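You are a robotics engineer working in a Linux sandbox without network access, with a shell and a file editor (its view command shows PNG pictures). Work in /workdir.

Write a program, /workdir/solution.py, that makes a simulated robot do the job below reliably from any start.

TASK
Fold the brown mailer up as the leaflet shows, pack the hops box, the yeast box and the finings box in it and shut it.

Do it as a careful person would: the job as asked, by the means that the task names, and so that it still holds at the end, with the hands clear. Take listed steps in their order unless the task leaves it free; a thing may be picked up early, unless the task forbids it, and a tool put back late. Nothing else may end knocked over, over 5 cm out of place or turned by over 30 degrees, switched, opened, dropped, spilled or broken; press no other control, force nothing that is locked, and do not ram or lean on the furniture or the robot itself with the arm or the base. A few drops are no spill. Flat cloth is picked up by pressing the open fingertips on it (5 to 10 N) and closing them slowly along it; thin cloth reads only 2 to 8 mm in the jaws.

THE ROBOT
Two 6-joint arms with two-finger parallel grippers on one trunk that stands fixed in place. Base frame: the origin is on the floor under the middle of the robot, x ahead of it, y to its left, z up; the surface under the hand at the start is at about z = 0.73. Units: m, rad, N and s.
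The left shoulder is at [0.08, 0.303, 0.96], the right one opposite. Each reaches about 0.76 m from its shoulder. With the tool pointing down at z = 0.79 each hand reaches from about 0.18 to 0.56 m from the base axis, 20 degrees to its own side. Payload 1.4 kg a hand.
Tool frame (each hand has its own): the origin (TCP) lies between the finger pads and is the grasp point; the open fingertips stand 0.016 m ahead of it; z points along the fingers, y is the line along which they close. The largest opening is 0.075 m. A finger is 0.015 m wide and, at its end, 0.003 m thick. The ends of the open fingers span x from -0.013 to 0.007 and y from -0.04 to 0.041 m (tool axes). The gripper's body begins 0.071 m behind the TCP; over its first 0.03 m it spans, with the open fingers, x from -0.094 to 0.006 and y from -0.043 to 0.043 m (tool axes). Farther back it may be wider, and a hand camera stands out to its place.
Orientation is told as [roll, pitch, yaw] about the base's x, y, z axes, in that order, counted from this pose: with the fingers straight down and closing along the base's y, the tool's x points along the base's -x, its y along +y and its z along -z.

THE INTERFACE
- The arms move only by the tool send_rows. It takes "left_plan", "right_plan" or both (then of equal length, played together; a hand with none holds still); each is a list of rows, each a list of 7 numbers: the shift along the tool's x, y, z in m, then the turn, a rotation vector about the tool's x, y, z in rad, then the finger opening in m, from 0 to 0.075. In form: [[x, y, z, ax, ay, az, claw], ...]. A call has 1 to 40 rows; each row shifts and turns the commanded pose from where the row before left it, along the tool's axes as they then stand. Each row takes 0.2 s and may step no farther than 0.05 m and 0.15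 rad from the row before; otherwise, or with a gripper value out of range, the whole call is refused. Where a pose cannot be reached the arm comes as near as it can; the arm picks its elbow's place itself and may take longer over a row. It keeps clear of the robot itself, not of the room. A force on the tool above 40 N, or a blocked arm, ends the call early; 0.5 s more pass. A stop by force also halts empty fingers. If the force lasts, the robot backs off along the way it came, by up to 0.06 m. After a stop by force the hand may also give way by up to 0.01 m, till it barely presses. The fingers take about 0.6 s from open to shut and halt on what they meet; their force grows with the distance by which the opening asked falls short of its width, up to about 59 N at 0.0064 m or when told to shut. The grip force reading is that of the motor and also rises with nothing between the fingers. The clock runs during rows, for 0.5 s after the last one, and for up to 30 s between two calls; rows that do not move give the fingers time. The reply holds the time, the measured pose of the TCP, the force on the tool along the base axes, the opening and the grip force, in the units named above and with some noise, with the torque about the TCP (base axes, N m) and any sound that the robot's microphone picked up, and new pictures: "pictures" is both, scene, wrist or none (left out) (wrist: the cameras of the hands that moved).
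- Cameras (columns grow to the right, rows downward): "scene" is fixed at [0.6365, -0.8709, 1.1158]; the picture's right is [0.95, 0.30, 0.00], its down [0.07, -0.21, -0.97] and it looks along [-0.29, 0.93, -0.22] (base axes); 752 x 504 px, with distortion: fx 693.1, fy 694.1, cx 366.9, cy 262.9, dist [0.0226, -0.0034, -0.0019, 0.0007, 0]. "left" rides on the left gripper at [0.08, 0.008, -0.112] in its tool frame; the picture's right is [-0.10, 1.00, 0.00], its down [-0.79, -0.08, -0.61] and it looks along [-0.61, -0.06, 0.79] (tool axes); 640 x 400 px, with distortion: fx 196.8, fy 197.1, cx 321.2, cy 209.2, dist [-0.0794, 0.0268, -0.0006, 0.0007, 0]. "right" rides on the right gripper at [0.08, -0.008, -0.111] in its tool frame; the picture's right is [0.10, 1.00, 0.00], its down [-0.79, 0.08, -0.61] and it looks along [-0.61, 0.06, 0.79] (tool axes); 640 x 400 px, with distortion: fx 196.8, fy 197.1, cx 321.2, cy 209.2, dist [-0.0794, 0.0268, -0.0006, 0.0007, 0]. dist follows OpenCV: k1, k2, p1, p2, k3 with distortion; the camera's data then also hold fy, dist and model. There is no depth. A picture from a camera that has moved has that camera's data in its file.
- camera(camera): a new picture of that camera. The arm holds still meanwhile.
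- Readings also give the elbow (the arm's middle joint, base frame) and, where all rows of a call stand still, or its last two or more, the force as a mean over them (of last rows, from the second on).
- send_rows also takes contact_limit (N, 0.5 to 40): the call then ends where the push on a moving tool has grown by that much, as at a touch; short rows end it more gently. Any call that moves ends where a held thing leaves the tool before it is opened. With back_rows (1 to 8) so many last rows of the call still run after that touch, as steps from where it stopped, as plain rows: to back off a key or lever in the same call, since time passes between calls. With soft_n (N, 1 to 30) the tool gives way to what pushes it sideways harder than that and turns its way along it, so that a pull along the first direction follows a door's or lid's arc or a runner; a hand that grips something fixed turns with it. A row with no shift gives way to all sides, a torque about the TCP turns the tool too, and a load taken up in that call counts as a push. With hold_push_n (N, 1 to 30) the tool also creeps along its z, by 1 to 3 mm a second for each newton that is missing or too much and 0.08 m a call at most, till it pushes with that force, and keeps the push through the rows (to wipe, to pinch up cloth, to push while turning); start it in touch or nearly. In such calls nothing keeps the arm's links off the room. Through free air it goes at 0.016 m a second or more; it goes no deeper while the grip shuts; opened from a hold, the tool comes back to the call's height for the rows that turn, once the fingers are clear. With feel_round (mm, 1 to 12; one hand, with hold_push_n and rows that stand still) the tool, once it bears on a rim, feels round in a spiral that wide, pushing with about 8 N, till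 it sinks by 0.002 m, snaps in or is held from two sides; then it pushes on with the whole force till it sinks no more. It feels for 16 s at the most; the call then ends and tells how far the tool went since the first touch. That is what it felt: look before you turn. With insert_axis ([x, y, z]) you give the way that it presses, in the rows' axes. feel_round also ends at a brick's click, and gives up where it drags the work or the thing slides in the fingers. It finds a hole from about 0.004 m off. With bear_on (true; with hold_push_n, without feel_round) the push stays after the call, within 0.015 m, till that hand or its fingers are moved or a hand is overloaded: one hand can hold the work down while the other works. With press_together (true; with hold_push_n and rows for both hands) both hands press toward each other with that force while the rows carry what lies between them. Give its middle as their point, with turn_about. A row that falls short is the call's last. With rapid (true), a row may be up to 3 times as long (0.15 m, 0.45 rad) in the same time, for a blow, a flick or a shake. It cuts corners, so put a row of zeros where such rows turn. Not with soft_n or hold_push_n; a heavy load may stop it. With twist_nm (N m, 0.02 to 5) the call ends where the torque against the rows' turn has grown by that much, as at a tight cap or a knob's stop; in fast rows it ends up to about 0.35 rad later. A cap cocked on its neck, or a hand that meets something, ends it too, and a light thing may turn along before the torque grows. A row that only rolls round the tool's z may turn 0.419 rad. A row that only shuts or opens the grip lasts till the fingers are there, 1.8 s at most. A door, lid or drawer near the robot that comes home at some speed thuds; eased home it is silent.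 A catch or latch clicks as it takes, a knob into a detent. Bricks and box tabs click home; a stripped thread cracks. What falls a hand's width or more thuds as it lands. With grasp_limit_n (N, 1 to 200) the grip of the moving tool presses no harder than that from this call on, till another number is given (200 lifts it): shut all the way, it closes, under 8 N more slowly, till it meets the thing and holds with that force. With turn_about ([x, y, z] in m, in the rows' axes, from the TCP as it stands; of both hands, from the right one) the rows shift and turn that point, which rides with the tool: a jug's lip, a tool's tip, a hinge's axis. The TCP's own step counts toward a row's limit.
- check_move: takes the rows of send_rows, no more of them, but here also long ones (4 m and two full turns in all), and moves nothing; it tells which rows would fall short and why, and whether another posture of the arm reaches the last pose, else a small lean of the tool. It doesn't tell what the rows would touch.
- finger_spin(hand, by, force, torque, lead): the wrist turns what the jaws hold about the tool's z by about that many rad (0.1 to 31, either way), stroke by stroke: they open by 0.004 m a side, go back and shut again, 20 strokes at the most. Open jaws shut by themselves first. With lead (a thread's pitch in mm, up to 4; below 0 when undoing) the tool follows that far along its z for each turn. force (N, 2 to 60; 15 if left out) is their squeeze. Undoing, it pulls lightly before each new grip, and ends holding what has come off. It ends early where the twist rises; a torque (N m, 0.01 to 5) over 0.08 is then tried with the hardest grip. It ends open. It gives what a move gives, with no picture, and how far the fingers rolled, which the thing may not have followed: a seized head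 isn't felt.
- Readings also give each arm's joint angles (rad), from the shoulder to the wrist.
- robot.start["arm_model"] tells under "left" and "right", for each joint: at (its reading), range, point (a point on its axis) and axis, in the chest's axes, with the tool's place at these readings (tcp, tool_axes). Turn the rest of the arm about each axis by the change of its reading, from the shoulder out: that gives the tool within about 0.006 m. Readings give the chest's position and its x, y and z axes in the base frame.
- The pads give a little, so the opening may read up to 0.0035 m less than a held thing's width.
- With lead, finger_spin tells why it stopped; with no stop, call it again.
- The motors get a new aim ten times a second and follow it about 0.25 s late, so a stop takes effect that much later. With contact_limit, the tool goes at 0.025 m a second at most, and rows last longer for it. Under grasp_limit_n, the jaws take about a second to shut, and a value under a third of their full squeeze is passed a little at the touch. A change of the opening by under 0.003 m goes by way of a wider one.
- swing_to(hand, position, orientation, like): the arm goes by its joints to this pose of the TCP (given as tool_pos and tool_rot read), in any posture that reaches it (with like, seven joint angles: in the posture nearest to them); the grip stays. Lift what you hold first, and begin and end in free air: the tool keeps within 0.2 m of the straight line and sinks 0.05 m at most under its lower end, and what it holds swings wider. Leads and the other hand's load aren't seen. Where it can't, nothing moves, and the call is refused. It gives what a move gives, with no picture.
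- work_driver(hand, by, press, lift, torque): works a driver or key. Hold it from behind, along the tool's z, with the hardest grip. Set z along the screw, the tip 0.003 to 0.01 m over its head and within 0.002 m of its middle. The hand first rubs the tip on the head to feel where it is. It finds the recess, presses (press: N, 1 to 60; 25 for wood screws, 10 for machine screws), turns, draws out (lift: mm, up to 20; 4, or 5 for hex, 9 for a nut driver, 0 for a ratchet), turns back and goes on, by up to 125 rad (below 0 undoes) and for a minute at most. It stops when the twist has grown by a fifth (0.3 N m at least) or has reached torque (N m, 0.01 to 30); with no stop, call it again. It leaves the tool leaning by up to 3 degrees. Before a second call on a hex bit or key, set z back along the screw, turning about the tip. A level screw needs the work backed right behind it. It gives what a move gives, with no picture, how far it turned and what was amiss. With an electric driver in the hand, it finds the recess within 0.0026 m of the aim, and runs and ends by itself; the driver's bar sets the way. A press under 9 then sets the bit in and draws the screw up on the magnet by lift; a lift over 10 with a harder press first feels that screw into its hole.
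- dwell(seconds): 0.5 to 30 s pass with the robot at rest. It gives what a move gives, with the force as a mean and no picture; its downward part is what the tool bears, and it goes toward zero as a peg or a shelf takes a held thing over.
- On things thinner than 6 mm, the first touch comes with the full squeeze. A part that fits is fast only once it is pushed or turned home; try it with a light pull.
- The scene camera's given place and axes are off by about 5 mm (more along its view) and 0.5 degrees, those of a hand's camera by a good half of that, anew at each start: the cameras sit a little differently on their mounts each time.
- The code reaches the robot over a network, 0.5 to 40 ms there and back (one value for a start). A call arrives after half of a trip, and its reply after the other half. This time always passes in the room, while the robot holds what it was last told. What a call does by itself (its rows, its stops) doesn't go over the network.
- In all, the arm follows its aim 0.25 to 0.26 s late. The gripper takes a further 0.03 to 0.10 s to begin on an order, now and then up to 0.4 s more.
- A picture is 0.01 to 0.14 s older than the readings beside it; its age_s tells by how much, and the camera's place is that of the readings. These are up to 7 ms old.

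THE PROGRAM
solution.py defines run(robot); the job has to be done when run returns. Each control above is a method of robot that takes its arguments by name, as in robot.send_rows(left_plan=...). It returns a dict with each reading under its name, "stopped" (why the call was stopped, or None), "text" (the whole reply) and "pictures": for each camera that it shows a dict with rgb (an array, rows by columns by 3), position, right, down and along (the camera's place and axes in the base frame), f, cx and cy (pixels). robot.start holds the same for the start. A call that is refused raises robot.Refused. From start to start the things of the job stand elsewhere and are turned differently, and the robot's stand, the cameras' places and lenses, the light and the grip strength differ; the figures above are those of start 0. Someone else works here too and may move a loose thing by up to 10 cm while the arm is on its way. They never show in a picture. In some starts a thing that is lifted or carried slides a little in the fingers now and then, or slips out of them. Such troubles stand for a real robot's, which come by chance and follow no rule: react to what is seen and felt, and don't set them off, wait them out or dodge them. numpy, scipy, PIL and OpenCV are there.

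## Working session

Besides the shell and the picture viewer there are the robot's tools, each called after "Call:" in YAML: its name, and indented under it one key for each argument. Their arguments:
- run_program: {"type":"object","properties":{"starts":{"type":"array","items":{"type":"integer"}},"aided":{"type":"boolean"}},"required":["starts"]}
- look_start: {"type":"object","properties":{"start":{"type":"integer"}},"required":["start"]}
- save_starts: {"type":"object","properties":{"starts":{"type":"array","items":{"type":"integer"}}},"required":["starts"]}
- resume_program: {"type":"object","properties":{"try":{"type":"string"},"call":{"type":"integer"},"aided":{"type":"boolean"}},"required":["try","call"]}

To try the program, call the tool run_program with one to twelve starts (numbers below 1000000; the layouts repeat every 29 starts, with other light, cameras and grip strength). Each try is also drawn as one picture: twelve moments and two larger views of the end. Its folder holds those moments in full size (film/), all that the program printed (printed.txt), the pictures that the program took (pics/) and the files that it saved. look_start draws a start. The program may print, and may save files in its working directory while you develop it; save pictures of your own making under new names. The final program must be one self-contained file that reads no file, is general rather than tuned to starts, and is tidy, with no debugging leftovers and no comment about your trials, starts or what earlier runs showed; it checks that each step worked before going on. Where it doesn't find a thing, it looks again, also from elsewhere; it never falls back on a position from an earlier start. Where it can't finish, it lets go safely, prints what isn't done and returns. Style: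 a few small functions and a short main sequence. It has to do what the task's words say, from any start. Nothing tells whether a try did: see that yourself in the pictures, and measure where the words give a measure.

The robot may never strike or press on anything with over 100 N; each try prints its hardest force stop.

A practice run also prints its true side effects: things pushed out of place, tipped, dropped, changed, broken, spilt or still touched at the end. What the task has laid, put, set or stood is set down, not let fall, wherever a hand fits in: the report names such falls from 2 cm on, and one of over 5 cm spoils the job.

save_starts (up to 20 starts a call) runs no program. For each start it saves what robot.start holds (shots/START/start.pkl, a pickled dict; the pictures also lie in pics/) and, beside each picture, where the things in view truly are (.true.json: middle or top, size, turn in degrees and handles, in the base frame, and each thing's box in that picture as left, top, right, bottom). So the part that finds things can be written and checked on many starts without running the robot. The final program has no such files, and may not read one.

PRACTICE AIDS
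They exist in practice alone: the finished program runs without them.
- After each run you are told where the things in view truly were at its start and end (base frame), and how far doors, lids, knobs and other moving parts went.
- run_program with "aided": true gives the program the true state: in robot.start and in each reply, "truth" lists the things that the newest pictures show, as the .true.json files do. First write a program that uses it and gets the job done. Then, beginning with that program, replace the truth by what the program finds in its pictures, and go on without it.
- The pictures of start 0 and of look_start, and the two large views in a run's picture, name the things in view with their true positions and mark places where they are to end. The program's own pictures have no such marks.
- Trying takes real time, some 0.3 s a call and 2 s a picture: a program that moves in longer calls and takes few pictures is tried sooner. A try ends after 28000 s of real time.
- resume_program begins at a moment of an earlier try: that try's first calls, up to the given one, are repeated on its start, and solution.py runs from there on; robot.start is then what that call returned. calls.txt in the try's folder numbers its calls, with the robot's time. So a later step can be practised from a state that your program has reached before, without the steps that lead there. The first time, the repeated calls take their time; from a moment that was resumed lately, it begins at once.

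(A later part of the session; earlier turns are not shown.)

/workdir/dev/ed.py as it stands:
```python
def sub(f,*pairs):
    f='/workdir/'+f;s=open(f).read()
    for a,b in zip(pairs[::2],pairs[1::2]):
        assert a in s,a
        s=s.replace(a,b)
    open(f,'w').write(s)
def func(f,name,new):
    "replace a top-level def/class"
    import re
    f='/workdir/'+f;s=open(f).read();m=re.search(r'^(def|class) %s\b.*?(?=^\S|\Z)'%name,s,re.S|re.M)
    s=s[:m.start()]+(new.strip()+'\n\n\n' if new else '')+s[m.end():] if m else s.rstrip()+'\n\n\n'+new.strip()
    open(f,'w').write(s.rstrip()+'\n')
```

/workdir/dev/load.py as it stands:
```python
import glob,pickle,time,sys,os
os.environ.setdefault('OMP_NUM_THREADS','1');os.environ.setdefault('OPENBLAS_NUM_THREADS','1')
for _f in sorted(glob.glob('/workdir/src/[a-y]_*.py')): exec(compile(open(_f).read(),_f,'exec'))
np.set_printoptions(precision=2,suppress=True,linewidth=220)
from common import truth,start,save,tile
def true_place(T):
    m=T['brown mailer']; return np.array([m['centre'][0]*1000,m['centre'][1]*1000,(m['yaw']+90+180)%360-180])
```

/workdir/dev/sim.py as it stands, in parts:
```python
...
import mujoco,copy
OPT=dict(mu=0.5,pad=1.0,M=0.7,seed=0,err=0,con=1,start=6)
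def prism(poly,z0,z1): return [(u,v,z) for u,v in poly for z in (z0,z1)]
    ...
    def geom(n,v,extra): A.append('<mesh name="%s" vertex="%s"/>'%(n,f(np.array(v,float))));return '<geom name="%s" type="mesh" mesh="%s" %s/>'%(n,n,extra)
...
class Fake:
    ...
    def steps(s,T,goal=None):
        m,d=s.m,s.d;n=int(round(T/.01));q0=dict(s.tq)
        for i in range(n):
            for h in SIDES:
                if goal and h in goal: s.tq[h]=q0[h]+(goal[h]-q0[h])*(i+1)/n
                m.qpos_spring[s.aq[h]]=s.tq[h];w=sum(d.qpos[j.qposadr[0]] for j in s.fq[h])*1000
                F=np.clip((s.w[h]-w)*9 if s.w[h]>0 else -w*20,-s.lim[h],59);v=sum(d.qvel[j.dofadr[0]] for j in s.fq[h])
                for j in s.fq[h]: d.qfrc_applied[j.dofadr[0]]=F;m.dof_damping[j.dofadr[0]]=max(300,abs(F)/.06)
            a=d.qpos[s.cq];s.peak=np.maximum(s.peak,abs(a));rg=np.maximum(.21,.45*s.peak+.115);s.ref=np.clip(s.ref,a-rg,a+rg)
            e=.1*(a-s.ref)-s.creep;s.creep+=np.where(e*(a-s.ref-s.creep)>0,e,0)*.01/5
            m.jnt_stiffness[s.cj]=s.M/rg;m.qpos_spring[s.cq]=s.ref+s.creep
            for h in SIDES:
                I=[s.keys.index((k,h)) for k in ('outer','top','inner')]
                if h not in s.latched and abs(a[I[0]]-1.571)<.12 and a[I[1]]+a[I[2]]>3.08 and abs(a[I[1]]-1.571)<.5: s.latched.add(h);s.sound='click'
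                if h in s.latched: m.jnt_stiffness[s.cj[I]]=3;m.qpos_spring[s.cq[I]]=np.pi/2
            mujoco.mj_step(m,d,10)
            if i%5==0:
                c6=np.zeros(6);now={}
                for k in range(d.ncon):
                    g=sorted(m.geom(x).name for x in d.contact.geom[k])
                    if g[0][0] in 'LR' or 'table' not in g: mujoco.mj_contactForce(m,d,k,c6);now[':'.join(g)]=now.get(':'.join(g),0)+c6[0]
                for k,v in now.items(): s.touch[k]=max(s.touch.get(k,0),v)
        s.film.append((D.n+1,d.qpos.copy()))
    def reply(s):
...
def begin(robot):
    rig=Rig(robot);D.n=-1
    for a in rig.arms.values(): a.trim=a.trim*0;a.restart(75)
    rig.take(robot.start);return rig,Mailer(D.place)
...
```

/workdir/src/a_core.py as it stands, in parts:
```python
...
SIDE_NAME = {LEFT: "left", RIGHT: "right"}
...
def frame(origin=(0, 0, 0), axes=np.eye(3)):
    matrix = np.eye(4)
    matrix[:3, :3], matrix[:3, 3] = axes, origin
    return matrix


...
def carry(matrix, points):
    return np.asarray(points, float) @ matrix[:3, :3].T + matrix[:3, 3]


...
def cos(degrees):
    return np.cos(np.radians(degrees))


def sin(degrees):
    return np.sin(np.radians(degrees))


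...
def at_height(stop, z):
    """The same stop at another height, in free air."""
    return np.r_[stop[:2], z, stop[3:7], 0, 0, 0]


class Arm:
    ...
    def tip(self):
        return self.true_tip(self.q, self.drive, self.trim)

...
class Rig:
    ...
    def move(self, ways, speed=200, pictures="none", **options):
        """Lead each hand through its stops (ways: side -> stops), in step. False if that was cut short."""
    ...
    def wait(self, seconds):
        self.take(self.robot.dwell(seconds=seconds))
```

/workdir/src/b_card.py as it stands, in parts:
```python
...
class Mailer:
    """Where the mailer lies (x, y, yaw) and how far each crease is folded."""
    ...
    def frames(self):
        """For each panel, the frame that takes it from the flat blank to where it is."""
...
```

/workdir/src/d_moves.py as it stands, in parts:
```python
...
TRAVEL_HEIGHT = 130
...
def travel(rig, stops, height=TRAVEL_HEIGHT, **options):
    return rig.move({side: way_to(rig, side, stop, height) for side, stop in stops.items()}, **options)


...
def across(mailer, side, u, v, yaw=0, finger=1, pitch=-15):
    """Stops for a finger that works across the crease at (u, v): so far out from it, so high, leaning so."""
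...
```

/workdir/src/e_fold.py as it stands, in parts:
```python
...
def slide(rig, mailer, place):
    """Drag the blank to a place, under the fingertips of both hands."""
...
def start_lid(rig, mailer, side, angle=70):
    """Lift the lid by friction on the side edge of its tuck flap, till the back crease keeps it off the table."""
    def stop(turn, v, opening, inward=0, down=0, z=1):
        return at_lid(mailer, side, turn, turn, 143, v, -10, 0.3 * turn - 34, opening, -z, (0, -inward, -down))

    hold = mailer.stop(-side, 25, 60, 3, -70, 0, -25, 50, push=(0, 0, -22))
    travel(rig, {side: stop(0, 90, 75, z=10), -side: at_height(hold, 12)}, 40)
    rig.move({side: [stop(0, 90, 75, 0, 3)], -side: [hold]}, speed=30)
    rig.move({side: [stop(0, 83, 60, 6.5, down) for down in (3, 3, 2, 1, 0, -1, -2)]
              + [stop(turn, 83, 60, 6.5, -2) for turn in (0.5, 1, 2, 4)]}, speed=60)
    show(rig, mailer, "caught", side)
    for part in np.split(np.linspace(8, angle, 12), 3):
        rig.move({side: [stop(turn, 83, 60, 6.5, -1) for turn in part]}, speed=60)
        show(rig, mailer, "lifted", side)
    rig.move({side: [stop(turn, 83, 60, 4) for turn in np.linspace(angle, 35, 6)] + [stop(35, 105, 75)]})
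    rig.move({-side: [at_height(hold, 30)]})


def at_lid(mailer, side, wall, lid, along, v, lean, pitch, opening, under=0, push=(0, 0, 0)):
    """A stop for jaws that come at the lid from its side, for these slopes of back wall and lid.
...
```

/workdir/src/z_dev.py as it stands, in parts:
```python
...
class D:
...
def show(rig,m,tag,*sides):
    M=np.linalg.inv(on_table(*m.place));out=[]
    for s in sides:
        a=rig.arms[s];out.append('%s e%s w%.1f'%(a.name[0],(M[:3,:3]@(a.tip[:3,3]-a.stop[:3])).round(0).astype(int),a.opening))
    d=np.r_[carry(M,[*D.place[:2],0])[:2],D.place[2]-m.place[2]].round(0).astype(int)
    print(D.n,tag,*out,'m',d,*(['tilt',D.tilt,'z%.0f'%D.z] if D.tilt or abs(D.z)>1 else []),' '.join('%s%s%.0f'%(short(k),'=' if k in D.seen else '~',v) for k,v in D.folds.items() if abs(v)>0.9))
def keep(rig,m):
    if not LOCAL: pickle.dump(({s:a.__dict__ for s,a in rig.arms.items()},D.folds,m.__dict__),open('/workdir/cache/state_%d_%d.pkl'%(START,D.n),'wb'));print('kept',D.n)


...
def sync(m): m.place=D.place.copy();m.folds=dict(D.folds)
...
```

```bash
cd /workdir/dev
python - <<'E'
from ed import *
func('src/d_moves.py','lift_edge','''
def lift_edge(rig, side, flap, length, hold, angle, force, follow=0.6):
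    """Bend a flap up off the table by friction on its edge, while the other hand holds the card down."""
    def stop(turn, down=0):
        return flap(length * cos(turn), length * sin(turn), follow * turn - 11, 60, force * cos(turn),
                    force * sin(turn) + down)

    travel(rig, {side: flap(length + 6, 9, -11, 75), -side: at_height(hold, 12)})
    rig.move({side: [flap(length + 6, 0, -11, 75, 0, 3)], -side: [hold]}, speed=30)
    rig.move({side: [stop(0, down) for down in (3, 3, 2, 1, 0, -1, -2)] + [stop(turn, -3) for turn in (1, 3, 6)]})
    show(rig, D.m, "met %s" % rig.reply[SIDE_NAME[side] + "_ft_force"], side, -side)
    rig.move({side: [stop(turn, -2) for turn in np.linspace(10, angle, 8)]}, speed=40)
    show(rig, D.m, "lifted %s" % rig.reply[SIDE_NAME[-side] + "_ft_force"], side)
    rig.move({side: [flap(length * cos(angle) + 8, length * sin(angle), follow * angle - 11, 60),
                     flap(length + 14, length * sin(angle), -11, 60)]})
''')
E
cat > x9.py <<'E'
def trial(robot):
    rig,m=begin(robot);D.m=m;s=1
    hold=m.stop(-s,28,70,3,-90,10,-28,0,push=(0,0,-22))
    lift_edge(rig,s,across(m,s,-61.4,55,-90,-1,-28),69,hold,42,8);show(rig,m,'free');sync(m)
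    if m.folds['front']<5: return
    flap=across(m,s,-61.4,65,-90,-1,-32)
    rig.move({s:[flap(85,20,-22),flap(85,4,-22)]})
    for a,lean in ((25,-22),(45,-22),(70,-22),(90,-15),(110,-10),(125,-10),(135,-10),(145,-10),(155,-10),(165,-10),(175,-10),(180,-10)):
        rig.move({s:[flap(55*cos(a)+4*sin(a),1.5+55*sin(a)-3*cos(a)-(12 if a<50 else 0),lean)]},speed=60);show(rig,m,'a%d %s'%(a,rig.reply['left_ft_force']),s)
    rig.wait(6)
    rig.move({s:[flap(-20,60,-10),flap(0,110,-10)]},pictures='both');show(rig,m,'free')
    keep(rig,m)
E
python sim.py x9 391 -47 -2 | cut -c1-170; cd ..; ./mk x9
```

```text
   #1 !arms 6
   #2 Rtip-:base 36, Ltip-:table 18, !arms -1
   #3 Ltip-:table 27, Rtip-:base 43, Ltip-:front 9, !arms 0
3 met [0. 0. 0.] l e[3 1 1] w60.4 r e[-4 -2  2] w-0.0 m [ 2  1 -1] FR=4
   #4 !arms -10
4 lifted [0. 0. 0.] l e[21 -2 -2] w60.0 m [ 4  2 -1] FR=10
   #5 Rtip-:base 36, !arms -8
5 free m [ 4  2 -1] FR=10
   #6 !beamL -5
   #7 Ltip+:front 8, Ltip-:table 14, !beamL -3
7 a25 [0. 0. 0.] l e[-18   2  -7] w-0.1 m [1 1 0] FR=6
   #8 Rtip-:base 44
8 a45 [0. 0. 0.] l e[-19   8 -11] w-0.2 m [ 5  3 -2] FR=17
   #9 Rtip-:base 39
9 a70 [0. 0. 0.] l e[-23  10 -13] w-0.2 m [ 7  3 -3] FR=39
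   #10 Rtip-:base 35
10 a90 [0. 0. 0.] l e[-35  11 -12] w-0.3 m [10  3 -4] FR=43
   #11 Rtip-:base 40, Ltip+:front 22
11 a110 [0. 0. 0.] l e[-47  15 -12] w-0.3 m [16  2 -7] FR=41
   #12 Rtip-:base 33
12 a125 [0. 0. 0.] l e[-47  21 -15] w-0.3 m [ 29  -1 -12] FR=32
   #13 Rtip-:base 39
13 a135 [0. 0. 0.] l e[-46  25 -17] w-0.3 m [ 36  -4 -15] FR=25
14 a145 [0. 0. 0.] l e[-45  29 -18] w-0.3 m [ 43  -7 -18] FR=17
   #15 !arms 9
15 a155 [0. 0. 0.] l e[-45  31 -19] w-0.3 m [ 47  -9 -20] FR=9
   #16 Rtip-:base 37, Ltip+:table 9, !arms 7
16 a165 [0. 0. 0.] l e[-47  32 -17] w-0.3 m [ 49 -10 -21] FR=4
   #17 Ltip+:table 35, Rtip-:base 26, Ltip+:front 12, !arms 10
17 a175 [0. 0. 0.] l e[-49  32  -7] w-0.4 m [ 49 -10 -21] FR=4
   #18 Ltip+:table 47
18 a180 [0. 0. 0.] l e[-49  32  -3] w-0.5 m [ 49 -10 -21] FR=4
   #20 Rtip-:base 33
20 free m [ 48 -10 -21] FR=16
sim 32 s in 13 s
```

```bash
cd /workdir/dev && sed -i "s/pad=1.0,/pad=0.65,/" sim.py && cat > x9.py <<'E'
def trial(robot):
    rig,m=begin(robot);D.m=m;s=1
    hold=m.stop(-s,28,80,3,-90,10,-33,0,push=(0,0,-22))
    lift_edge(rig,s,across(m,s,-61.4,55,-90,-1,-33),69,hold,42,7);show(rig,m,'free');sync(m)
    a0=m.folds['front']
    if a0<5: return
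    flap=across(m,s,-61.4,65,-90,-1,-32);depth=min(14,69*sin(a0)-4)
    rig.move({s:[flap(85,20,-18),flap(85,69*sin(a0)-depth,-18)]})
    for A in np.split(np.linspace(a0,100,12),4):
        rig.move({s:[flap(69*cos(a)+2,69*sin(a)-depth,-18,0,P*cos(a)+2*sin(a),P*sin(a)-2*cos(a)) for a in A for P in [np.interp(a,(30,90),(4,0))]]},speed=60);show(rig,m,'a%d'%A[-1],s)
    for a in (110,125,135,145,155,165,175,180):
        rig.move({s:[flap(55*cos(a)+4*sin(a),1.5+55*sin(a)-3*cos(a),-15,0,2.5*sin(a),-2.5*cos(a))]},speed=60);show(rig,m,'a%d %s'%(a,rig.reply['left_ft_force']),s)
    rig.wait(6)
    rig.move({s:[flap(-20,60,-10),flap(0,110,-10)]},pictures='both');show(rig,m,'free')
    keep(rig,m)
E
python sim.py x9 391 -47 -2 | cut -c1-170; cd ..; ./mk x9
```

```text
   #2 Rtip-:base 38, Ltip-:table 22
   #3 Ltip-:table 31, Rtip-:base 43, Ltip-:front 8
3 met [0. 0. 0.] l e[3 1 1] w60.3 r e[-4 -1  2] w-0.0 m [ 2  1 -1] FR=4
4 lifted [0. 0. 0.] l e[18 -2 -1] w60.0 m [ 4  2 -1] FR=3
   #5 Rtip-:base 36
5 free m [ 5  3 -1] FR=3
sim 14 s in 4 s
```

Call:
run_program:
  starts: [6]
  aided: true

```text
start 6: the program ran to its end; ended at 16 s after 7 calls; force stops 0; side effects: refill box is still touched; picture: runs/025_start6/film.png
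truly, at the start (base frame, m): brown mailer middle [0.391, -0.047, 0.731], turned -92.0 degrees; hops box middle [0.602, 0.195, 0.738], turned -26.0 degrees; brown mailer inside top [0.395, -0.047, 0.733], turned -92.0 degrees; yeast box middle [0.543, -0.317, 0.738], turned -75.0 degrees; finings box middle [0.689, -0.358, 0.738], turned -34.0 degrees; brown mailer right inner wall middle [0.383, -0.255, 0.731], turned to 0.0 degrees (shut 90.0, open 0.0); brown mailer right wall top middle [0.385, -0.218, 0.731], turned to 0.0 degrees (shut 90.0, open 0.0); brown mailer right front ear middle [0.292, -0.166, 0.731], turned to -0.0 degrees (shut 90.0, open 0.0); brown mailer right outer wall middle [0.386, -0.18, 0.731], turned to 0.0 degrees (shut 90.0, open 0.0); brown mailer left front ear middle [0.301, 0.079, 0.731], turned to -0.0 degrees (shut 90.0, open 0.0); brown mailer right back ear middle [0.481, -0.173, 0.731], turned to 0.0 degrees (shut 90.0, open 0.0); brown mailer front wall middle [0.295, -0.043, 0.731], turned to 0.0 degrees (shut 90.0, open 0.0); brown mailer left outer wall middle [0.396, 0.086, 0.731], turned to 0.0 degrees (shut 90.0, open 0.0); brown mailer left wall top middle [0.398, 0.124, 0.731], turned to 0.0 degrees (shut 90.0, open 0.0); brown mailer left inner wall middle [0.399, 0.161, 0.731], turned to 0.0 degrees (shut 90.0, open 0.0); brown mailer back wall middle [0.487, -0.051, 0.731], turned to -0.0 degrees (shut 90.0, open 0.0)
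truly, at the end (base frame, m): brown mailer middle [0.393, -0.046, 0.731], turned -93.0 degrees; hops box middle [0.602, 0.195, 0.738], turned -26.0 degrees; brown mailer inside top [0.397, -0.046, 0.733], turned -93.0 degrees; yeast box middle [0.543, -0.317, 0.738], turned -75.0 degrees; finings box middle [0.689, -0.358, 0.738], turned -34.0 degrees; brown mailer right outer wall middle [0.386, -0.179, 0.731], turned to 0.0 degrees (shut 90.0, open 0.0); brown mailer right back ear middle [0.481, -0.174, 0.732], turned to 0.0 degrees (shut 90.0, open 0.0); brown mailer right wall top middle [0.384, -0.217, 0.732], turned to 0.0 degrees (shut 90.0, open 0.0); brown mailer left front ear middle [0.306, 0.082, 0.732], turned to -0.0 degrees (shut 90.0, open 0.0); brown mailer front wall middle [0.298, -0.041, 0.732], turned to 0.1 degrees (shut 90.0, open 0.0); brown mailer back wall middle [0.489, -0.052, 0.731], turned to 0.0 degrees (shut 90.0, open 0.0); brown mailer right front ear middle [0.292, -0.163, 0.732], turned to 0.1 degrees (shut 90.0, open 0.0); brown mailer right inner wall middle [0.381, -0.254, 0.732], turned to 0.0 degrees (shut 90.0, open 0.0); brown mailer left outer wall middle [0.401, 0.087, 0.732], turned to 0.0 degrees (shut 90.0, open 0.0); brown mailer right lid wing middle [0.577, -0.17, 0.732], turned to 0.0 degrees (shut 90.0, open 0.0); brown mailer left wall top middle [0.403, 0.125, 0.732], turned to -0.0 degrees (shut 90.0, open 0.0)
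truly, parts that move: brown mailer right inner wall turns from 90 (shut) to 0 (open) degrees: 0 at the start, 0 to 0 on the way, 0 at the end; brown mailer right wall top turns from 90 (shut) to 0 (open) degrees: 0 at the start, 0 to 0 on the way, 0 at the end; brown mailer right front ear turns from 90 (shut) to 0 (open) degrees: -0 at the start, -0 to 0.1 on the way, 0.1 at the end; brown mailer right outer wall turns from 90 (shut) to 0 (open) degrees: 0 at the start, 0 to 0 on the way, 0 at the end; brown mailer left front ear turns from 90 (shut) to 0 (open) degrees: -0 at the start, -0 to -0 on the way, -0 at the end; brown mailer right back ear turns from 90 (shut) to 0 (open) degrees: 0 at the start, 0 to 0 on the way, 0 at the end; brown mailer front wall turns from 90 (shut) to 0 (open) degrees: 0 at the start, 0 to 0.1 on the way, 0.1 at the end; brown mailer left outer wall turns from 90 (shut) to 0 (open) degrees: 0 at the start, 0 to 0 on the way, 0 at the end
5 met [-1.6, -1.3, -3.4] l e[ 25 -10  12] w59.6 r e[-12  -4  -5] w0.0 m [2 1 0] 
6 lifted [-3.9, -3.9, 30.5] l e[22 -3  0] w59.6 m [2 1 0] 
7 free m [2 1 0]
```

```bash
cd /workdir/dev
python - <<'E'
from ed import *
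func('src/d_moves.py','lift_edge','''
def landing(stop):
    """Stops that first touch lightly and only then push."""
    return [np.r_[stop[:7], 0, 0, -3], stop]


def lift_edge(rig, side, flap, length, hold, angle, force, follow=0.6):
    """Bend a flap up off the table by friction on its edge, while the other hand holds the card down."""
    def stop(turn, down=0):
        return flap(length * cos(turn), length * sin(turn), follow * turn - 11, 60, force * cos(turn),
                    force * sin(turn) + down)

    travel(rig, {side: flap(length + 5, 9, -11, 75), -side: at_height(hold, 12)})
    rig.move({side: [flap(length + 5, 0, -11, 75, 0, 2), flap(length - 2, 0, -11, 60, 1.5, 3)], -side: landing(hold)},
             speed=30)
    show(rig, D.m, "touch %s" % rig.reply[SIDE_NAME[side] + "_ft_force"], side, -side)
    rig.move({side: [stop(0, 3)]})
    show(rig, D.m, "load %s" % rig.reply[SIDE_NAME[side] + "_ft_force"], side, -side)
    rig.move({side: [stop(0, down) for down in (2, 1, 0, -1, -2)] + [stop(turn, -3) for turn in (1, 3, 6)]})
    show(rig, D.m, "met %s" % rig.reply[SIDE_NAME[side] + "_ft_force"], side, -side)
    rig.move({side: [stop(turn, -2) for turn in np.linspace(10, angle, 8)]}, speed=40)
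    show(rig, D.m, "lifted %s" % rig.reply[SIDE_NAME[-side] + "_ft_force"], side)
    rig.move({side: [flap(length * cos(angle) + 8, length * sin(angle), follow * angle - 11, 60),
                     flap(length + 14, length * sin(angle), -11, 60)]})
''')
sub('dev/sim.py',"        s.film.append(","""        if OPT.get('watch'):
            for k in range(d.ncon):
                g=sorted(m.geom(x).name for x in d.contact.geom[k])
                if ':'.join(g)==OPT['watch']:
                    mujoco.mj_contactForce(m,d,k,c6);b=d.body(g[1]);R=b.xmat.reshape(3,3);Fr=d.contact.frame[k].reshape(3,3)
                    print('     w %.1f'%np.degrees(d.joint(g[1]).qpos[0]),(d.contact.pos[k]-b.xpos)@R*1000,'n',Fr[0]@R,'F',c6[:3]@Fr@R)
        s.film.append(""")
E
python sim.py x9 391 -47 -2 'watch="Ltip-:front"' | cut -c1-170 | head -50
```

```text
   #2 Ltip-:table 24, Rtip-:base 33
2 touch [0. 0. 0.] l e[-8  1  1] w60.1 r e[-2 -1  2] w-0.1 m [0 0 0] 
   #3 Ltip-:table 29
3 load [0. 0. 0.] l e[-6  2  2] w60.3 r e[-2 -1  2] w-0.1 m [0 0 0] 
     w 0.2 [-68.8  57.6  -0.6] n [-1. -0. -0.] F [-17.6  11.4  -0.5]
     w 0.0 [-68.9  57.4  -0.9] n [-1. -0. -0.] F [-2.6  0.9  0.9]
     w 0.0 [-68.9  57.4  -0.9] n [-1.  0. -0.] F [-6.8  2.   0. ]
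     w 0.8 [-68.9  57.4  -0.9] n [-1. -0.  0.] F [-6.7  1.6 -0.3]
     w 2.8 [-68.9  57.4  -0.9] n [-1.  0.  0.] F [-6.5  1.4 -0.6]
     w 3.9 [-68.9  57.4  -0.9] n [-1.  0.  0.] F [-6.2  1.7 -0.7]
   #4 Ltip-:front 7
4 met [0. 0. 0.] l e[2 2 0] w60.3 r e[-1  0  3] w-0.1 m [ 2  1 -1] FR=4
     w 6.0 [-68.9  57.4  -0.9] n [-1. -0.  0.] F [-5.6  1.3 -1.1]
     w 10.3 [-68.9  57.4  -0.9] n [-1.  0. -0.] F [-5.9  1.  -1.6]
     w 13.5 [-68.9  57.2  -0.7] n [-1. -0. -0.] F [-4.9  1.2 -2.1]
     w 16.5 [-68.9  56.9   0.4] n [-1. -0. -0.] F [-4.7  1.2 -1.9]
   #5 Rtip-:base 42
5 lifted [0. 0. 0.] l e[18 -2 -1] w60.0 m [ 4  2 -2] FR=3
   #6 Rtip-:base 32
6 free m [ 4  2 -2] FR=3
sim 14 s in 4 s
```

```bash
cd /workdir/dev && python - <<'E'
from ed import *
func('src/d_moves.py','landing','''
def land(rig, stops, height=TRAVEL_HEIGHT):
    """Set the fingertips down at these stops; how much higher than expected each hand finds its ground."""
    travel(rig, {side: at_height(stop, stop[2] + 10) for side, stop in stops.items()}, height)
    rig.move({side: [np.r_[at_height(stop, stop[2] - 0.5)[:7], 0, 0, -4]] for side, stop in stops.items()}, speed=20)
    return {side: np.eye(10)[2] * (rig.arms[side].tip[2, 3] - stop[2]) for side, stop in stops.items()}
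''')
func('src/d_moves.py','lift_edge','''
def lift_edge(rig, side, flap, length, hold, angle, force, follow=0.6):
    """Bend a flap up off the table by friction on its edge, while the other hand holds the card down."""
    def stop(turn, down=0):
        return flap(length * cos(turn), length * sin(turn), follow * turn - 11, 60, force * cos(turn),
                    force * sin(turn) + down) + ground[side]

    ground = land(rig, {side: flap(length + 4, 0, -11, 73), -side: hold})
    show(rig, D.m, "land %s %s" % (rig.reply[SIDE_NAME[side] + "_ft_force"],[g[2].round(1) for g in ground.values()]), side, -side)
    rig.move({side: [flap(length - 2.5, 0, -11, 60, 2, 2.5) + ground[side]] * 2, -side: [hold + ground[-side]] * 2})
    show(rig, D.m, "touch %s" % rig.reply[SIDE_NAME[side] + "_ft_force"], side, -side)
    rig.move({side: [stop(0, 3)]})
    show(rig, D.m, "load %s" % rig.reply[SIDE_NAME[side] + "_ft_force"], side, -side)
    rig.move({side: [stop(0, down) for down in (2, 1, 0, -1, -2)] + [stop(turn, -3) for turn in (1, 3, 6)]})
    show(rig, D.m, "met %s" % rig.reply[SIDE_NAME[side] + "_ft_force"], side, -side)
    rig.move({side: [stop(turn, -2) for turn in np.linspace(10, angle, 8)]}, speed=40)
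    show(rig, D.m, "lifted %s" % rig.reply[SIDE_NAME[-side] + "_ft_force"], side)
    rig.move({side: [flap(length * cos(angle) + 8, length * sin(angle), follow * angle - 11, 60),
                     flap(length + 14, length * sin(angle), -11, 60)]})
    return ground
''')
sub('dev/x9.py','28,80,3,-90,10,-33,0,push=(0,0,-22)','38,10,3,-90,0,-20,0,push=(0,0,-26)','-61.4,55,-90,-1,-33),69,hold,42,7','-61.4,24,-90,-1,-20),69,hold,42,9','-61.4,65,-90,-1,-32','-61.4,80,-90,-1,-35')
E
python sim.py x9 391 -47 -2  | cut -c1-170 | head -50; cd ..; ./mk x9
```

```text
   #1 !arms -2
   #2 Ltip-:table 31, Rtip-:base 2, Rtip+:base 7
2 land [0. 0. 0.] [np.float64(1.5), np.float64(1.3)] l e[-2  3  2] w72.9 r e[-2 -1  2] w-0.0 m [0 0 0] 
   #3 Ltip-:table 15, Rtip-:base 10, Rtip+:base 16, !arms 3
3 touch [0. 0. 0.] l e[-9  2 -1] w60.2 r e[-2 -1  0] w-0.0 m [0 0 0] 
   #4 Ltip-:front 5, !arms -12
4 load [0. 0. 0.] l e[0 1 0] w60.4 r e[-2 -1  0] w-0.0 m [0 0 0] 
   #5 Ltip-:table 6, Ltip-:front 10, !arms -11
5 met [0. 0. 0.] l e[0 1 1] w60.5 r e[-2 -1  0] w-0.0 m [0 0 0] FR=6
   #6 Rtip-:base 15, !arms -10
6 lifted [0. 0. 0.] l e[18 -3 -2] w60.0 m [0 0 0] FR=15
   #7 !arms -14
7 free m [0 0 0] FR=14
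   #8 !beamL -3
   #9 Ltip+:front 9, !beamL 4
9 a30 l e[-4 -2  0] w-0.2 m [0 0 0] FR=25
   #10 Ltip+:front 13
10 a53 l e[-4  0 -1] w-0.1 m [0 0 0] FR=51
   #11 Ltip+:front 4, Ltip+:l_frontear 2, !arms -8
11 a76 l e[0 0 0] w-0.0 m [0 0 0] FR=77 lfe=1
   #12 Ltip+:l_frontear 2, Ltip+:front 4, !arms -8
12 a100 l e[0 0 0] w-0.0 m [0 0 0] FR=105
   #13 Ltip+:front 4, !arms -14
13 a110 [0. 0. 0.] l e[1 0 1] w-0.0 m [0 0 0] FR=112
   #14 Ltip+:front 4, !arms -8
14 a125 [0. 0. 0.] l e[1 0 1] w-0.0 m [0 0 0] FR=126
   #15 Ltip+:front 11, base:l_frontear 55, base:r_frontear 55, l_frontear:l_outer 14, r_frontear:r_outer 14, !arms -8
15 a135 [0. 0. 0.] l e[0 0 2] w-0.0 m [ 1  0 -1] FR=133 lfe=-3 rfe=-4
   #16 base:l_frontear 211, base:r_frontear 211, Ltip+:front 32, l_frontear:l_outer 20, r_frontear:r_outer 19, !arms -4
16 a145 [0. 0. 0.] l e[-4 -1  7] w-0.1 m [ 3  0 -1] FR=135 lfe=-5 rfe=-5
   #17 base:l_frontear 420, base:r_frontear 423, Rtip-:base 23, Ltip+:front 59, l_frontear:l_outer 24, r_frontear:r_outer 25, !arms -7
17 a155 [0. 0. 0.] l e[-7 -2 15] w-0.3 m [ 4 -1 -1] FR=136 lfe=-6 rfe=-5
   #18 base:l_frontear 584, base:r_frontear 589, Ltip+:front 87, r_frontear:r_outer 31, !arms -10
18 a165 [0. 0. 0.] l e[-9 -2 23] w-0.4 m [ 5 -1 -1] FR=137 lfe=-6 rfe=-5
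   #19 base:l_frontear 749, base:r_frontear 751, Rtip-:base 41, Rtip+:base 36, Ltip+:front 107, !arms -9
19 a175 [0. 0. 0.] l e[-8 -5 32] w-0.4 m [ 7 -2 -2] FR=138 lfe=-7 lo=1 rfe=-6
   #20 base:l_frontear 812, base:r_frontear 816, Rtip-:base 23, Rtip+:base 12, Ltip+:front 116, r_frontear:r_outer 36, !arms -10
20 a180 [0. 0. 0.] l e[-7 -6 36] w-0.5 m [ 9 -3 -2] FR=138 lfe=-8 lbe=1 rfe=-7
   #21 base:l_frontear 823, base:r_frontear 828
   #22 base:l_frontear 777, base:r_frontear 785, Ltip+:front 96, l_frontear:l_outer 14, r_frontear:r_outer 36, Ltip+:l_frontear 1, !arms -8
22 free m [ 13 -13  -1] FR=75
sim 34 s in 14 s
```

```bash
cd /workdir/dev && python - <<'E'
from ed import *
sub('dev/x9.py','38,10,3,-90,0,-20,0,push=(0,0,-26)','45,25,4,-90,-12,-20,0,push=(0,0,-26)',"    rig.move({s:[flap(85,20,-18)","    hold=m.stop(-s,28,80,4,-90,10,-33,0,push=(0,0,-22));g=land(rig,{-s:hold},20);rig.move({-s:[hold+g[-s]]})\n    rig.move({s:[flap(85,20,-18)",
"rig.reply['left_ft_force']),s)\n","rig.reply['left_ft_force']),s)\n        if rig.arms[s].tip[2,3]-rig.arms[s].stop[2]>7: break\n")
sub('src/d_moves.py','flap(length + 4, 0, -11, 73)','flap(length + 3, 1, -11, 73)','rig.move({side: [flap(length - 2.5, 0,','rig.move({side: [flap(length - 2.5, 1,','length * sin(turn), follow','length * sin(turn) + 1, follow')
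E
python sim.py x9 391 -47 -2  | cut -c1-170 | head -22; cd ..; ./mk x9
```

```text
   #1 !arms 10
   #2 Ltip-:table 12, Rtip+:base 6
2 land [0. 0. 0.] [np.float64(0.5), np.float64(0.9)] l e[-3  3  1] w72.9 r e[0 0 1] w-0.0 m [0 0 0] 
   #3 Rtip+:base 25
3 touch [0. 0. 0.] l e[-8  3 -1] w60.1 r e[0 0 0] w-0.1 m [0 0 0] 
   #4 Rtip+:base 34, Ltip-:front 8
4 load [0. 0. 0.] l e[0 1 0] w60.4 r e[0 0 0] w-0.1 m [0 0 0] 
   #5 Ltip-:table 7, Rtip+:base 27
5 met [0. 0. 0.] l e[0 1 1] w60.5 r e[0 0 0] w-0.1 m [0 0 0] FR=6
   #6 Rtip+:base 31, !arms -10
6 lifted [0. 0. 0.] l e[18 -3 -2] w60.0 m [0 0 0] FR=14
   #7 !arms -4
7 free m [0 0 0] FR=14
   #8 Rtip+:base 28, !arms 9
   #9 Rtip-:base 22, !arms 5
   #10 Rtip-:base 30, !arms -8
   #11 !beamL -3, !arms 8
   #12 Ltip+:front 6, !beamL 4
12 a29 l e[ 0  2 -1] w-0.1 m [ 2  0 -1] FR=25
13 a53 l e[-5  4 -4] w-0.1 m [ 3  1 -2] FR=42
14 a76 l e[0 0 0] w-0.0 m [ 5  1 -3] FR=70
   #15 Ltip+:front 3
```

Call:
run_program:
  starts: [6]
  aided: true

```text
start 6: the program ran to its end; ended at 16 s after 9 calls; force stops 1, the hardest at 40 N; side effects: refill box is still touched; picture: runs/026_start6/film.png
truly, at the start (base frame, m): brown mailer middle [0.391, -0.047, 0.731], turned -92.0 degrees; hops box middle [0.602, 0.195, 0.738], turned -26.0 degrees; brown mailer inside top [0.395, -0.047, 0.733], turned -92.0 degrees; yeast box middle [0.543, -0.317, 0.738], turned -75.0 degrees; finings box middle [0.689, -0.358, 0.738], turned -34.0 degrees; brown mailer right inner wall middle [0.383, -0.255, 0.731], turned to 0.0 degrees (shut 90.0, open 0.0); brown mailer right wall top middle [0.385, -0.218, 0.731], turned to 0.0 degrees (shut 90.0, open 0.0); brown mailer right front ear middle [0.292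, -0.166, 0.731], turned to -0.0 degrees (shut 90.0, open 0.0); brown mailer right outer wall middle [0.386, -0.18, 0.731], turned to 0.0 degrees (shut 90.0, open 0.0); brown mailer left front ear middle [0.301, 0.079, 0.731], turned to -0.0 degrees (shut 90.0, open 0.0); brown mailer right back ear middle [0.481, -0.173, 0.731], turned to 0.0 degrees (shut 90.0, open 0.0); brown mailer front wall middle [0.295, -0.043, 0.731], turned to 0.0 degrees (shut 90.0, open 0.0); brown mailer left outer wall middle [0.396, 0.086, 0.731], turned to 0.0 degrees (shut 90.0, open 0.0); brown mailer left wall top middle [0.398, 0.124, 0.731], turned to 0.0 degrees (shut 90.0, open 0.0); brown mailer left inner wall middle [0.399, 0.161, 0.731], turned to 0.0 degrees (shut 90.0, open 0.0); brown mailer back wall middle [0.487, -0.051, 0.731], turned to -0.0 degrees (shut 90.0, open 0.0)
truly, at the end (base frame, m): brown mailer middle [0.392, -0.047, 0.731], turned -92.0 degrees; hops box middle [0.602, 0.195, 0.738], turned -26.0 degrees; brown mailer inside top [0.396, -0.047, 0.733], turned -92.0 degrees; yeast box middle [0.543, -0.317, 0.738], turned -75.0 degrees; finings box middle [0.689, -0.358, 0.738], turned -34.0 degrees; brown mailer back wall middle [0.488, -0.051, 0.731], turned to 0.0 degrees (shut 90.0, open 0.0); brown mailer front wall middle [0.296, -0.043, 0.732], turned to -0.0 degrees (shut 90.0, open 0.0); brown mailer right back ear middle [0.481, -0.173, 0.732], turned to 0.1 degrees (shut 90.0, open 0.0); brown mailer right outer wall middle [0.386, -0.18, 0.731], turned to 0.0 degrees (shut 90.0, open 0.0); brown mailer left front ear middle [0.302, 0.08, 0.732], turned to -0.0 degrees (shut 90.0, open 0.0); brown mailer right wall top middle [0.385,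 -0.218, 0.732], turned to -0.0 degrees (shut 90.0, open 0.0); brown mailer lid middle [0.582, -0.055, 0.732], turned to 0.0 degrees (shut 90.0, open 0.0); brown mailer left back ear middle [0.492, 0.072, 0.732], turned to 0.0 degrees (shut 90.0, open 0.0); brown mailer right front ear middle [0.292, -0.165, 0.732], turned to 0.0 degrees (shut 90.0, open 0.0); brown mailer right lid wing middle [0.578, -0.168, 0.732], turned to 0.0 degrees (shut 90.0, open 0.0); brown mailer left outer wall middle [0.397, 0.086, 0.732], turned to 0.1 degrees (shut 90.0, open 0.0)
truly, parts that move: brown mailer right inner wall turns from 90 (shut) to 0 (open) degrees: 0 at the start, 0 to 0 on the way, 0 at the end; brown mailer right wall top turns from 90 (shut) to 0 (open) degrees: 0 at the start, 0 to 0 on the way, -0 at the end; brown mailer right front ear turns from 90 (shut) to 0 (open) degrees: -0 at the start, -0 to -0 on the way, 0 at the end; brown mailer right outer wall turns from 90 (shut) to 0 (open) degrees: 0 at the start, 0 to 0 on the way, 0 at the end; brown mailer left front ear turns from 90 (shut) to 0 (open) degrees: -0 at the start, -0 to -0 on the way, -0 at the end; brown mailer right back ear turns from 90 (shut) to 0 (open) degrees: 0 at the start, 0 to 0.1 on the way, 0.1 at the end; brown mailer front wall turns from 90 (shut) to 0 (open) degrees: 0 at the start, 0 to 0 on the way, -0 at the end; brown mailer left outer wall turns from 90 (shut) to 0 (open) degrees: 0 at the start, 0 to 0.1 on the way, 0.1 at the end
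4 land [-2.5, 7.2, 19.2] [np.float64(0.8), np.float64(0.1)] l e[-3  4  1] w74.7 r e[-3 -2  1] w0.0 m [0 0 1] 
5 touch [-2.2, 2.2, 12.3] l e[-7  4  0] w59.9 r e[-5 -5 -5] w0.0 m [0 0 1] 
6 load [-4.0, 0.4, 10.7] l e[-3  4  0] w59.9 r e[-5 -5 -5] w0.0 m [0 0 1] 
   #7 stopped in row 4 (right hand): the force on the tool passed its limit at 40 N (the readings are from after the stop); the commanded pose is now the measured one
7 met [0.2, -2.0, -0.6] l e[0 0 0] w59.9 r e[-3 -2  0] w0.0 m [1 0 1] 
   #8 left hand out of reach, approached as far as the arm can: row 11 (row 11: the arm would meet the other arm; short by 0.003 m and 0.052 rad)
8 lifted [4.0, 1.8, 8.0] l e[0 0 0] w59.6 m [1 0 1] 
9 free m [1 0 1]
```

```bash
cd /workdir/dev
python - <<'E'
from ed import *
sub('src/e_fold.py','push=(0, 0, -22))','push=(0, 0, -19))','''    travel(rig, {side: stop(0, 90, 75, z=10), -side: at_height(hold, 12)}, 40)
    rig.move({side: [stop(0, 90, 75, 0, 3)], -side: [hold]}, speed=30)
''','''    ground = land(rig, {side: stop(0, 87, 73), -side: hold}, 40)
    rig.move({side: [stop(0, 80.5, 60, 2, 2.5) + ground[side]] * 2, -side: [hold + ground[-side]] * 2})
    show(rig, mailer, "touch %.1f" % ground[side][2], side)
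''','[stop(0, 83, 60, 6.5, down) for down in (3, 3, 2, 1, 0, -1, -2)]','[stop(0, 83, 60, 6.5, down) + ground[side] for down in (4, 4, 3, 2, 1, 0, -1, -2)]','[stop(turn, 83, 60, 6.5, -2) for turn in (0.5','[stop(turn, 83, 60, 6.5, -2) + ground[side] for turn in (0.5')
E
cd ..; ./mk x7
```

```text
(no output)
```

Call:
run_program:
  starts: [6]
  aided: true

```text
start 6: the program ran to its end; ended at 32 s after 16 calls; force stops 0; side effects: none; picture: runs/027_start6/film.png
truly, at the start (base frame, m): brown mailer middle [0.391, -0.047, 0.731], turned -92.0 degrees; hops box middle [0.602, 0.195, 0.738], turned -26.0 degrees; brown mailer inside top [0.395, -0.047, 0.733], turned -92.0 degrees; yeast box middle [0.543, -0.317, 0.738], turned -75.0 degrees; finings box middle [0.689, -0.358, 0.738], turned -34.0 degrees; brown mailer right inner wall middle [0.383, -0.255, 0.731], turned to 0.0 degrees (shut 90.0, open 0.0); brown mailer right wall top middle [0.385, -0.218, 0.731], turned to 0.0 degrees (shut 90.0, open 0.0); brown mailer right front ear middle [0.292, -0.166, 0.731], turned to -0.0 degrees (shut 90.0, open 0.0); brown mailer right outer wall middle [0.386, -0.18, 0.731], turned to 0.0 degrees (shut 90.0, open 0.0); brown mailer left front ear middle [0.301, 0.079, 0.731], turned to -0.0 degrees (shut 90.0, open 0.0); brown mailer right back ear middle [0.481, -0.173, 0.731], turned to 0.0 degrees (shut 90.0, open 0.0); brown mailer front wall middle [0.295, -0.043, 0.731], turned to 0.0 degrees (shut 90.0, open 0.0); brown mailer left outer wall middle [0.396, 0.086, 0.731], turned to 0.0 degrees (shut 90.0, open 0.0); brown mailer left wall top middle [0.398, 0.124, 0.731], turned to 0.0 degrees (shut 90.0, open 0.0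); brown mailer left inner wall middle [0.399, 0.161, 0.731], turned to 0.0 degrees (shut 90.0, open 0.0); brown mailer back wall middle [0.487, -0.051, 0.731], turned to -0.0 degrees (shut 90.0, open 0.0)
truly, at the end (base frame, m): brown mailer middle [0.31, 0.002, 0.733], turned -92.0 degrees; hops box middle [0.602, 0.195, 0.738], turned -26.0 degrees; brown mailer inside top [0.314, 0.002, 0.734], turned -92.0 degrees; yeast box middle [0.543, -0.317, 0.738], turned -75.0 degrees; finings box middle [0.689, -0.358, 0.738], turned -34.0 degrees; brown mailer right outer wall middle [0.306, -0.131, 0.733], turned to 0.0 degrees (shut 90.0, open 0.0); brown mailer right back ear middle [0.401, -0.124, 0.732], turned to 0.1 degrees (shut 90.0, open 0.0); brown mailer back wall middle [0.406, -0.001, 0.732], turned to 1.1 degrees (shut 90.0, open 0.0); brown mailer right wall top middle [0.305, -0.169, 0.733], turned to 0.4 degrees (shut 90.0, open 0.0); brown mailer right front ear middle [0.212, -0.118, 0.734], turned to 0.0 degrees (shut 90.0, open 0.0); brown mailer front wall middle [0.214, 0.005, 0.734], turned to 0.1 degrees (shut 90.0, open 0.0); brown mailer left lid wing middle [0.504, 0.109, 0.732], turned to -0.1 degrees (shut 90.0, open 0.0); brown mailer right inner wall middle [0.304, -0.206, 0.733], turned to -0.0 degrees (shut 90.0, open 0.0); brown mailer lid middle [0.5, -0.004, 0.732], turned to -0.0 degrees (shut 90.0, open 0.0); brown mailer tuck flap middle [0.591, -0.007, 0.732], turned to -0.6 degrees (shut 90.0, open 0.0); brown mailer right lid wing middle [0.497, -0.117, 0.732], turned to 0.1 degrees (shut 90.0, open 0.0)
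truly, parts that move: brown mailer right inner wall turns from 90 (shut) to 0 (open) degrees: 0 at the start, 0 to 0 on the way, -0 at the end; brown mailer right wall top turns from 90 (shut) to 0 (open) degrees: 0 at the start, 0 to 0.4 on the way, 0.4 at the end; brown mailer right front ear turns from 90 (shut) to 0 (open) degrees: -0 at the start, -0 to 0.1 on the way, 0 at the end; brown mailer right outer wall turns from 90 (shut) to 0 (open) degrees: 0 at the start, 0 to 0 on the way, 0 at the end; brown mailer left front ear turns from 90 (shut) to 0 (open) degrees: -0 at the start, -0 to -0 on the way, 0 at the end; brown mailer right back ear turns from 90 (shut) to 0 (open) degrees: 0 at the start, 0 to 0.1 on the way, 0.1 at the end; brown mailer front wall turns from 90 (shut) to 0 (open) degrees: 0 at the start, 0 to 0.1 on the way, 0.1 at the end; brown mailer left outer wall turns from 90 (shut) to 0 (open) degrees: 0 at the start, 0 to 0.1 on the way, 0.1 at the end
[308.   2.  -1.]
9 touch 0.1 l e[-5  4  0] w59.9 m [0 0 0] 
10 caught l e[-2 -5  1] w60.3 m [ 2  0 -1] BA=2 LI=2
11 lifted l e[ -1 -11   3] w59.9 m [ 2  0 -1] BA=2
12 lifted l e[ -2 -19   7] w59.9 m [ 2  0 -1] BA=1
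13 lifted l e[ -3 -17   5] w59.9 m [ 2  0 -1] BA=1
16 free m [ 2  0 -1] tilt 1 z2 BA=1
[310.   2.  -2.]
kept 16
```

```bash
cd /workdir && cat > dev/x8.py <<'E'
def trial(robot):
    rig,m=begin(robot);D.m=m
    p=np.array((325,0,0));slide(rig,m,m.place+(p-m.place)*1.35);sync(m)
    def rel(side,key,ref):
        a=rig.arms[side];F=Mailer(m.place,D.folds).frames()[key];q=carry(np.linalg.inv(F),carry(a.tip,(0,side*a.opening/2,0)))*(1,side,1)-ref
        return '%.0f:(%.0f %.0f %.1f)'%(D.folds['back' if key=='tuck' else key],*q)
    for side,name,u,v,L,pitch,lean,P,follow in ((1,'back ear',92,95,58.5,-15,-11,5,.6),(-1,'back ear',92,95,58.5,-15,-11,5,.2),(1,'wing',200,87,61,-25,-11,7,.6),(-1,'wing',200,87,61,-25,-14,7,.9)):
        flap=across(m,side,u,v,pitch=pitch);hold=m.stop(-side,u,75,4,-30,0,-20,0,push=(0,0,-17))
        travel(rig,{side:flap(40,70,0,75),-side:at_height(hold,40)},40,pictures='wrist');m.place=D.place.copy()
        g=land(rig,{side:flap(L+3,1,lean,70),-side:hold},20);o=[];note=lambda:o.append(rel(side,(name,side),(u,v+L,0)));note()
        stop=lambda t,down:flap(L*cos(t),L*sin(t)+1,follow*t+lean,60,P*cos(t),P*sin(t)+down)+g[side]
        rig.move({side:[flap(L-2.5,1,lean,60,2,2.5)+g[side]]*2,-side:[hold+g[-side]]*2});note()
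        rig.move({side:[stop(0,d) for d in (4,3,2,1,0,-1)]});note()
        for t in (3,8,14,20,26,32,38,44,50): rig.move({side:[stop(t,-1)]},speed=20);note()
        rig.move({side:[flap(L,L,lean,70),flap(L+15,L,lean,70)]});print(side,name,*o,'set',D.folds[name,side])
    side=1;m.place=D.place.copy()
    stop=lambda turn,v,opening,inward=0,down=0:at_lid(m,side,turn,turn,143,v,-10,-34,opening,-1,(0,-inward,-down))
    hold=m.stop(-side,25,60,4,-70,0,-25,50,push=(0,0,-19))
    travel(rig,{side:m.stop(side,273,60,60,0,0,-40,75),-side:at_height(hold,60)},60,pictures='wrist')
    g=land(rig,{side:stop(0,87,70),-side:hold},40);o=[];note=lambda:o.append(rel(side,'tuck',(273.4,83,0)));note()
    rig.move({side:[stop(0,80.5,60,2,2.5)+g[side]]*2,-side:[hold+g[-side]]*2});note()
    rig.move({side:[stop(0,83,60,6.5,d)+g[side] for d in (4,3,2,1,0,-1)]});note()
    for t in (1,3,6,9,12,14,16,18,20,22,24,26,29,32,36,40): rig.move({side:[stop(t,83,60,6.5,-1)+g[side]]},speed=20);note()
    print(*o)
E
./mk x8
```

```text
(no output)
```

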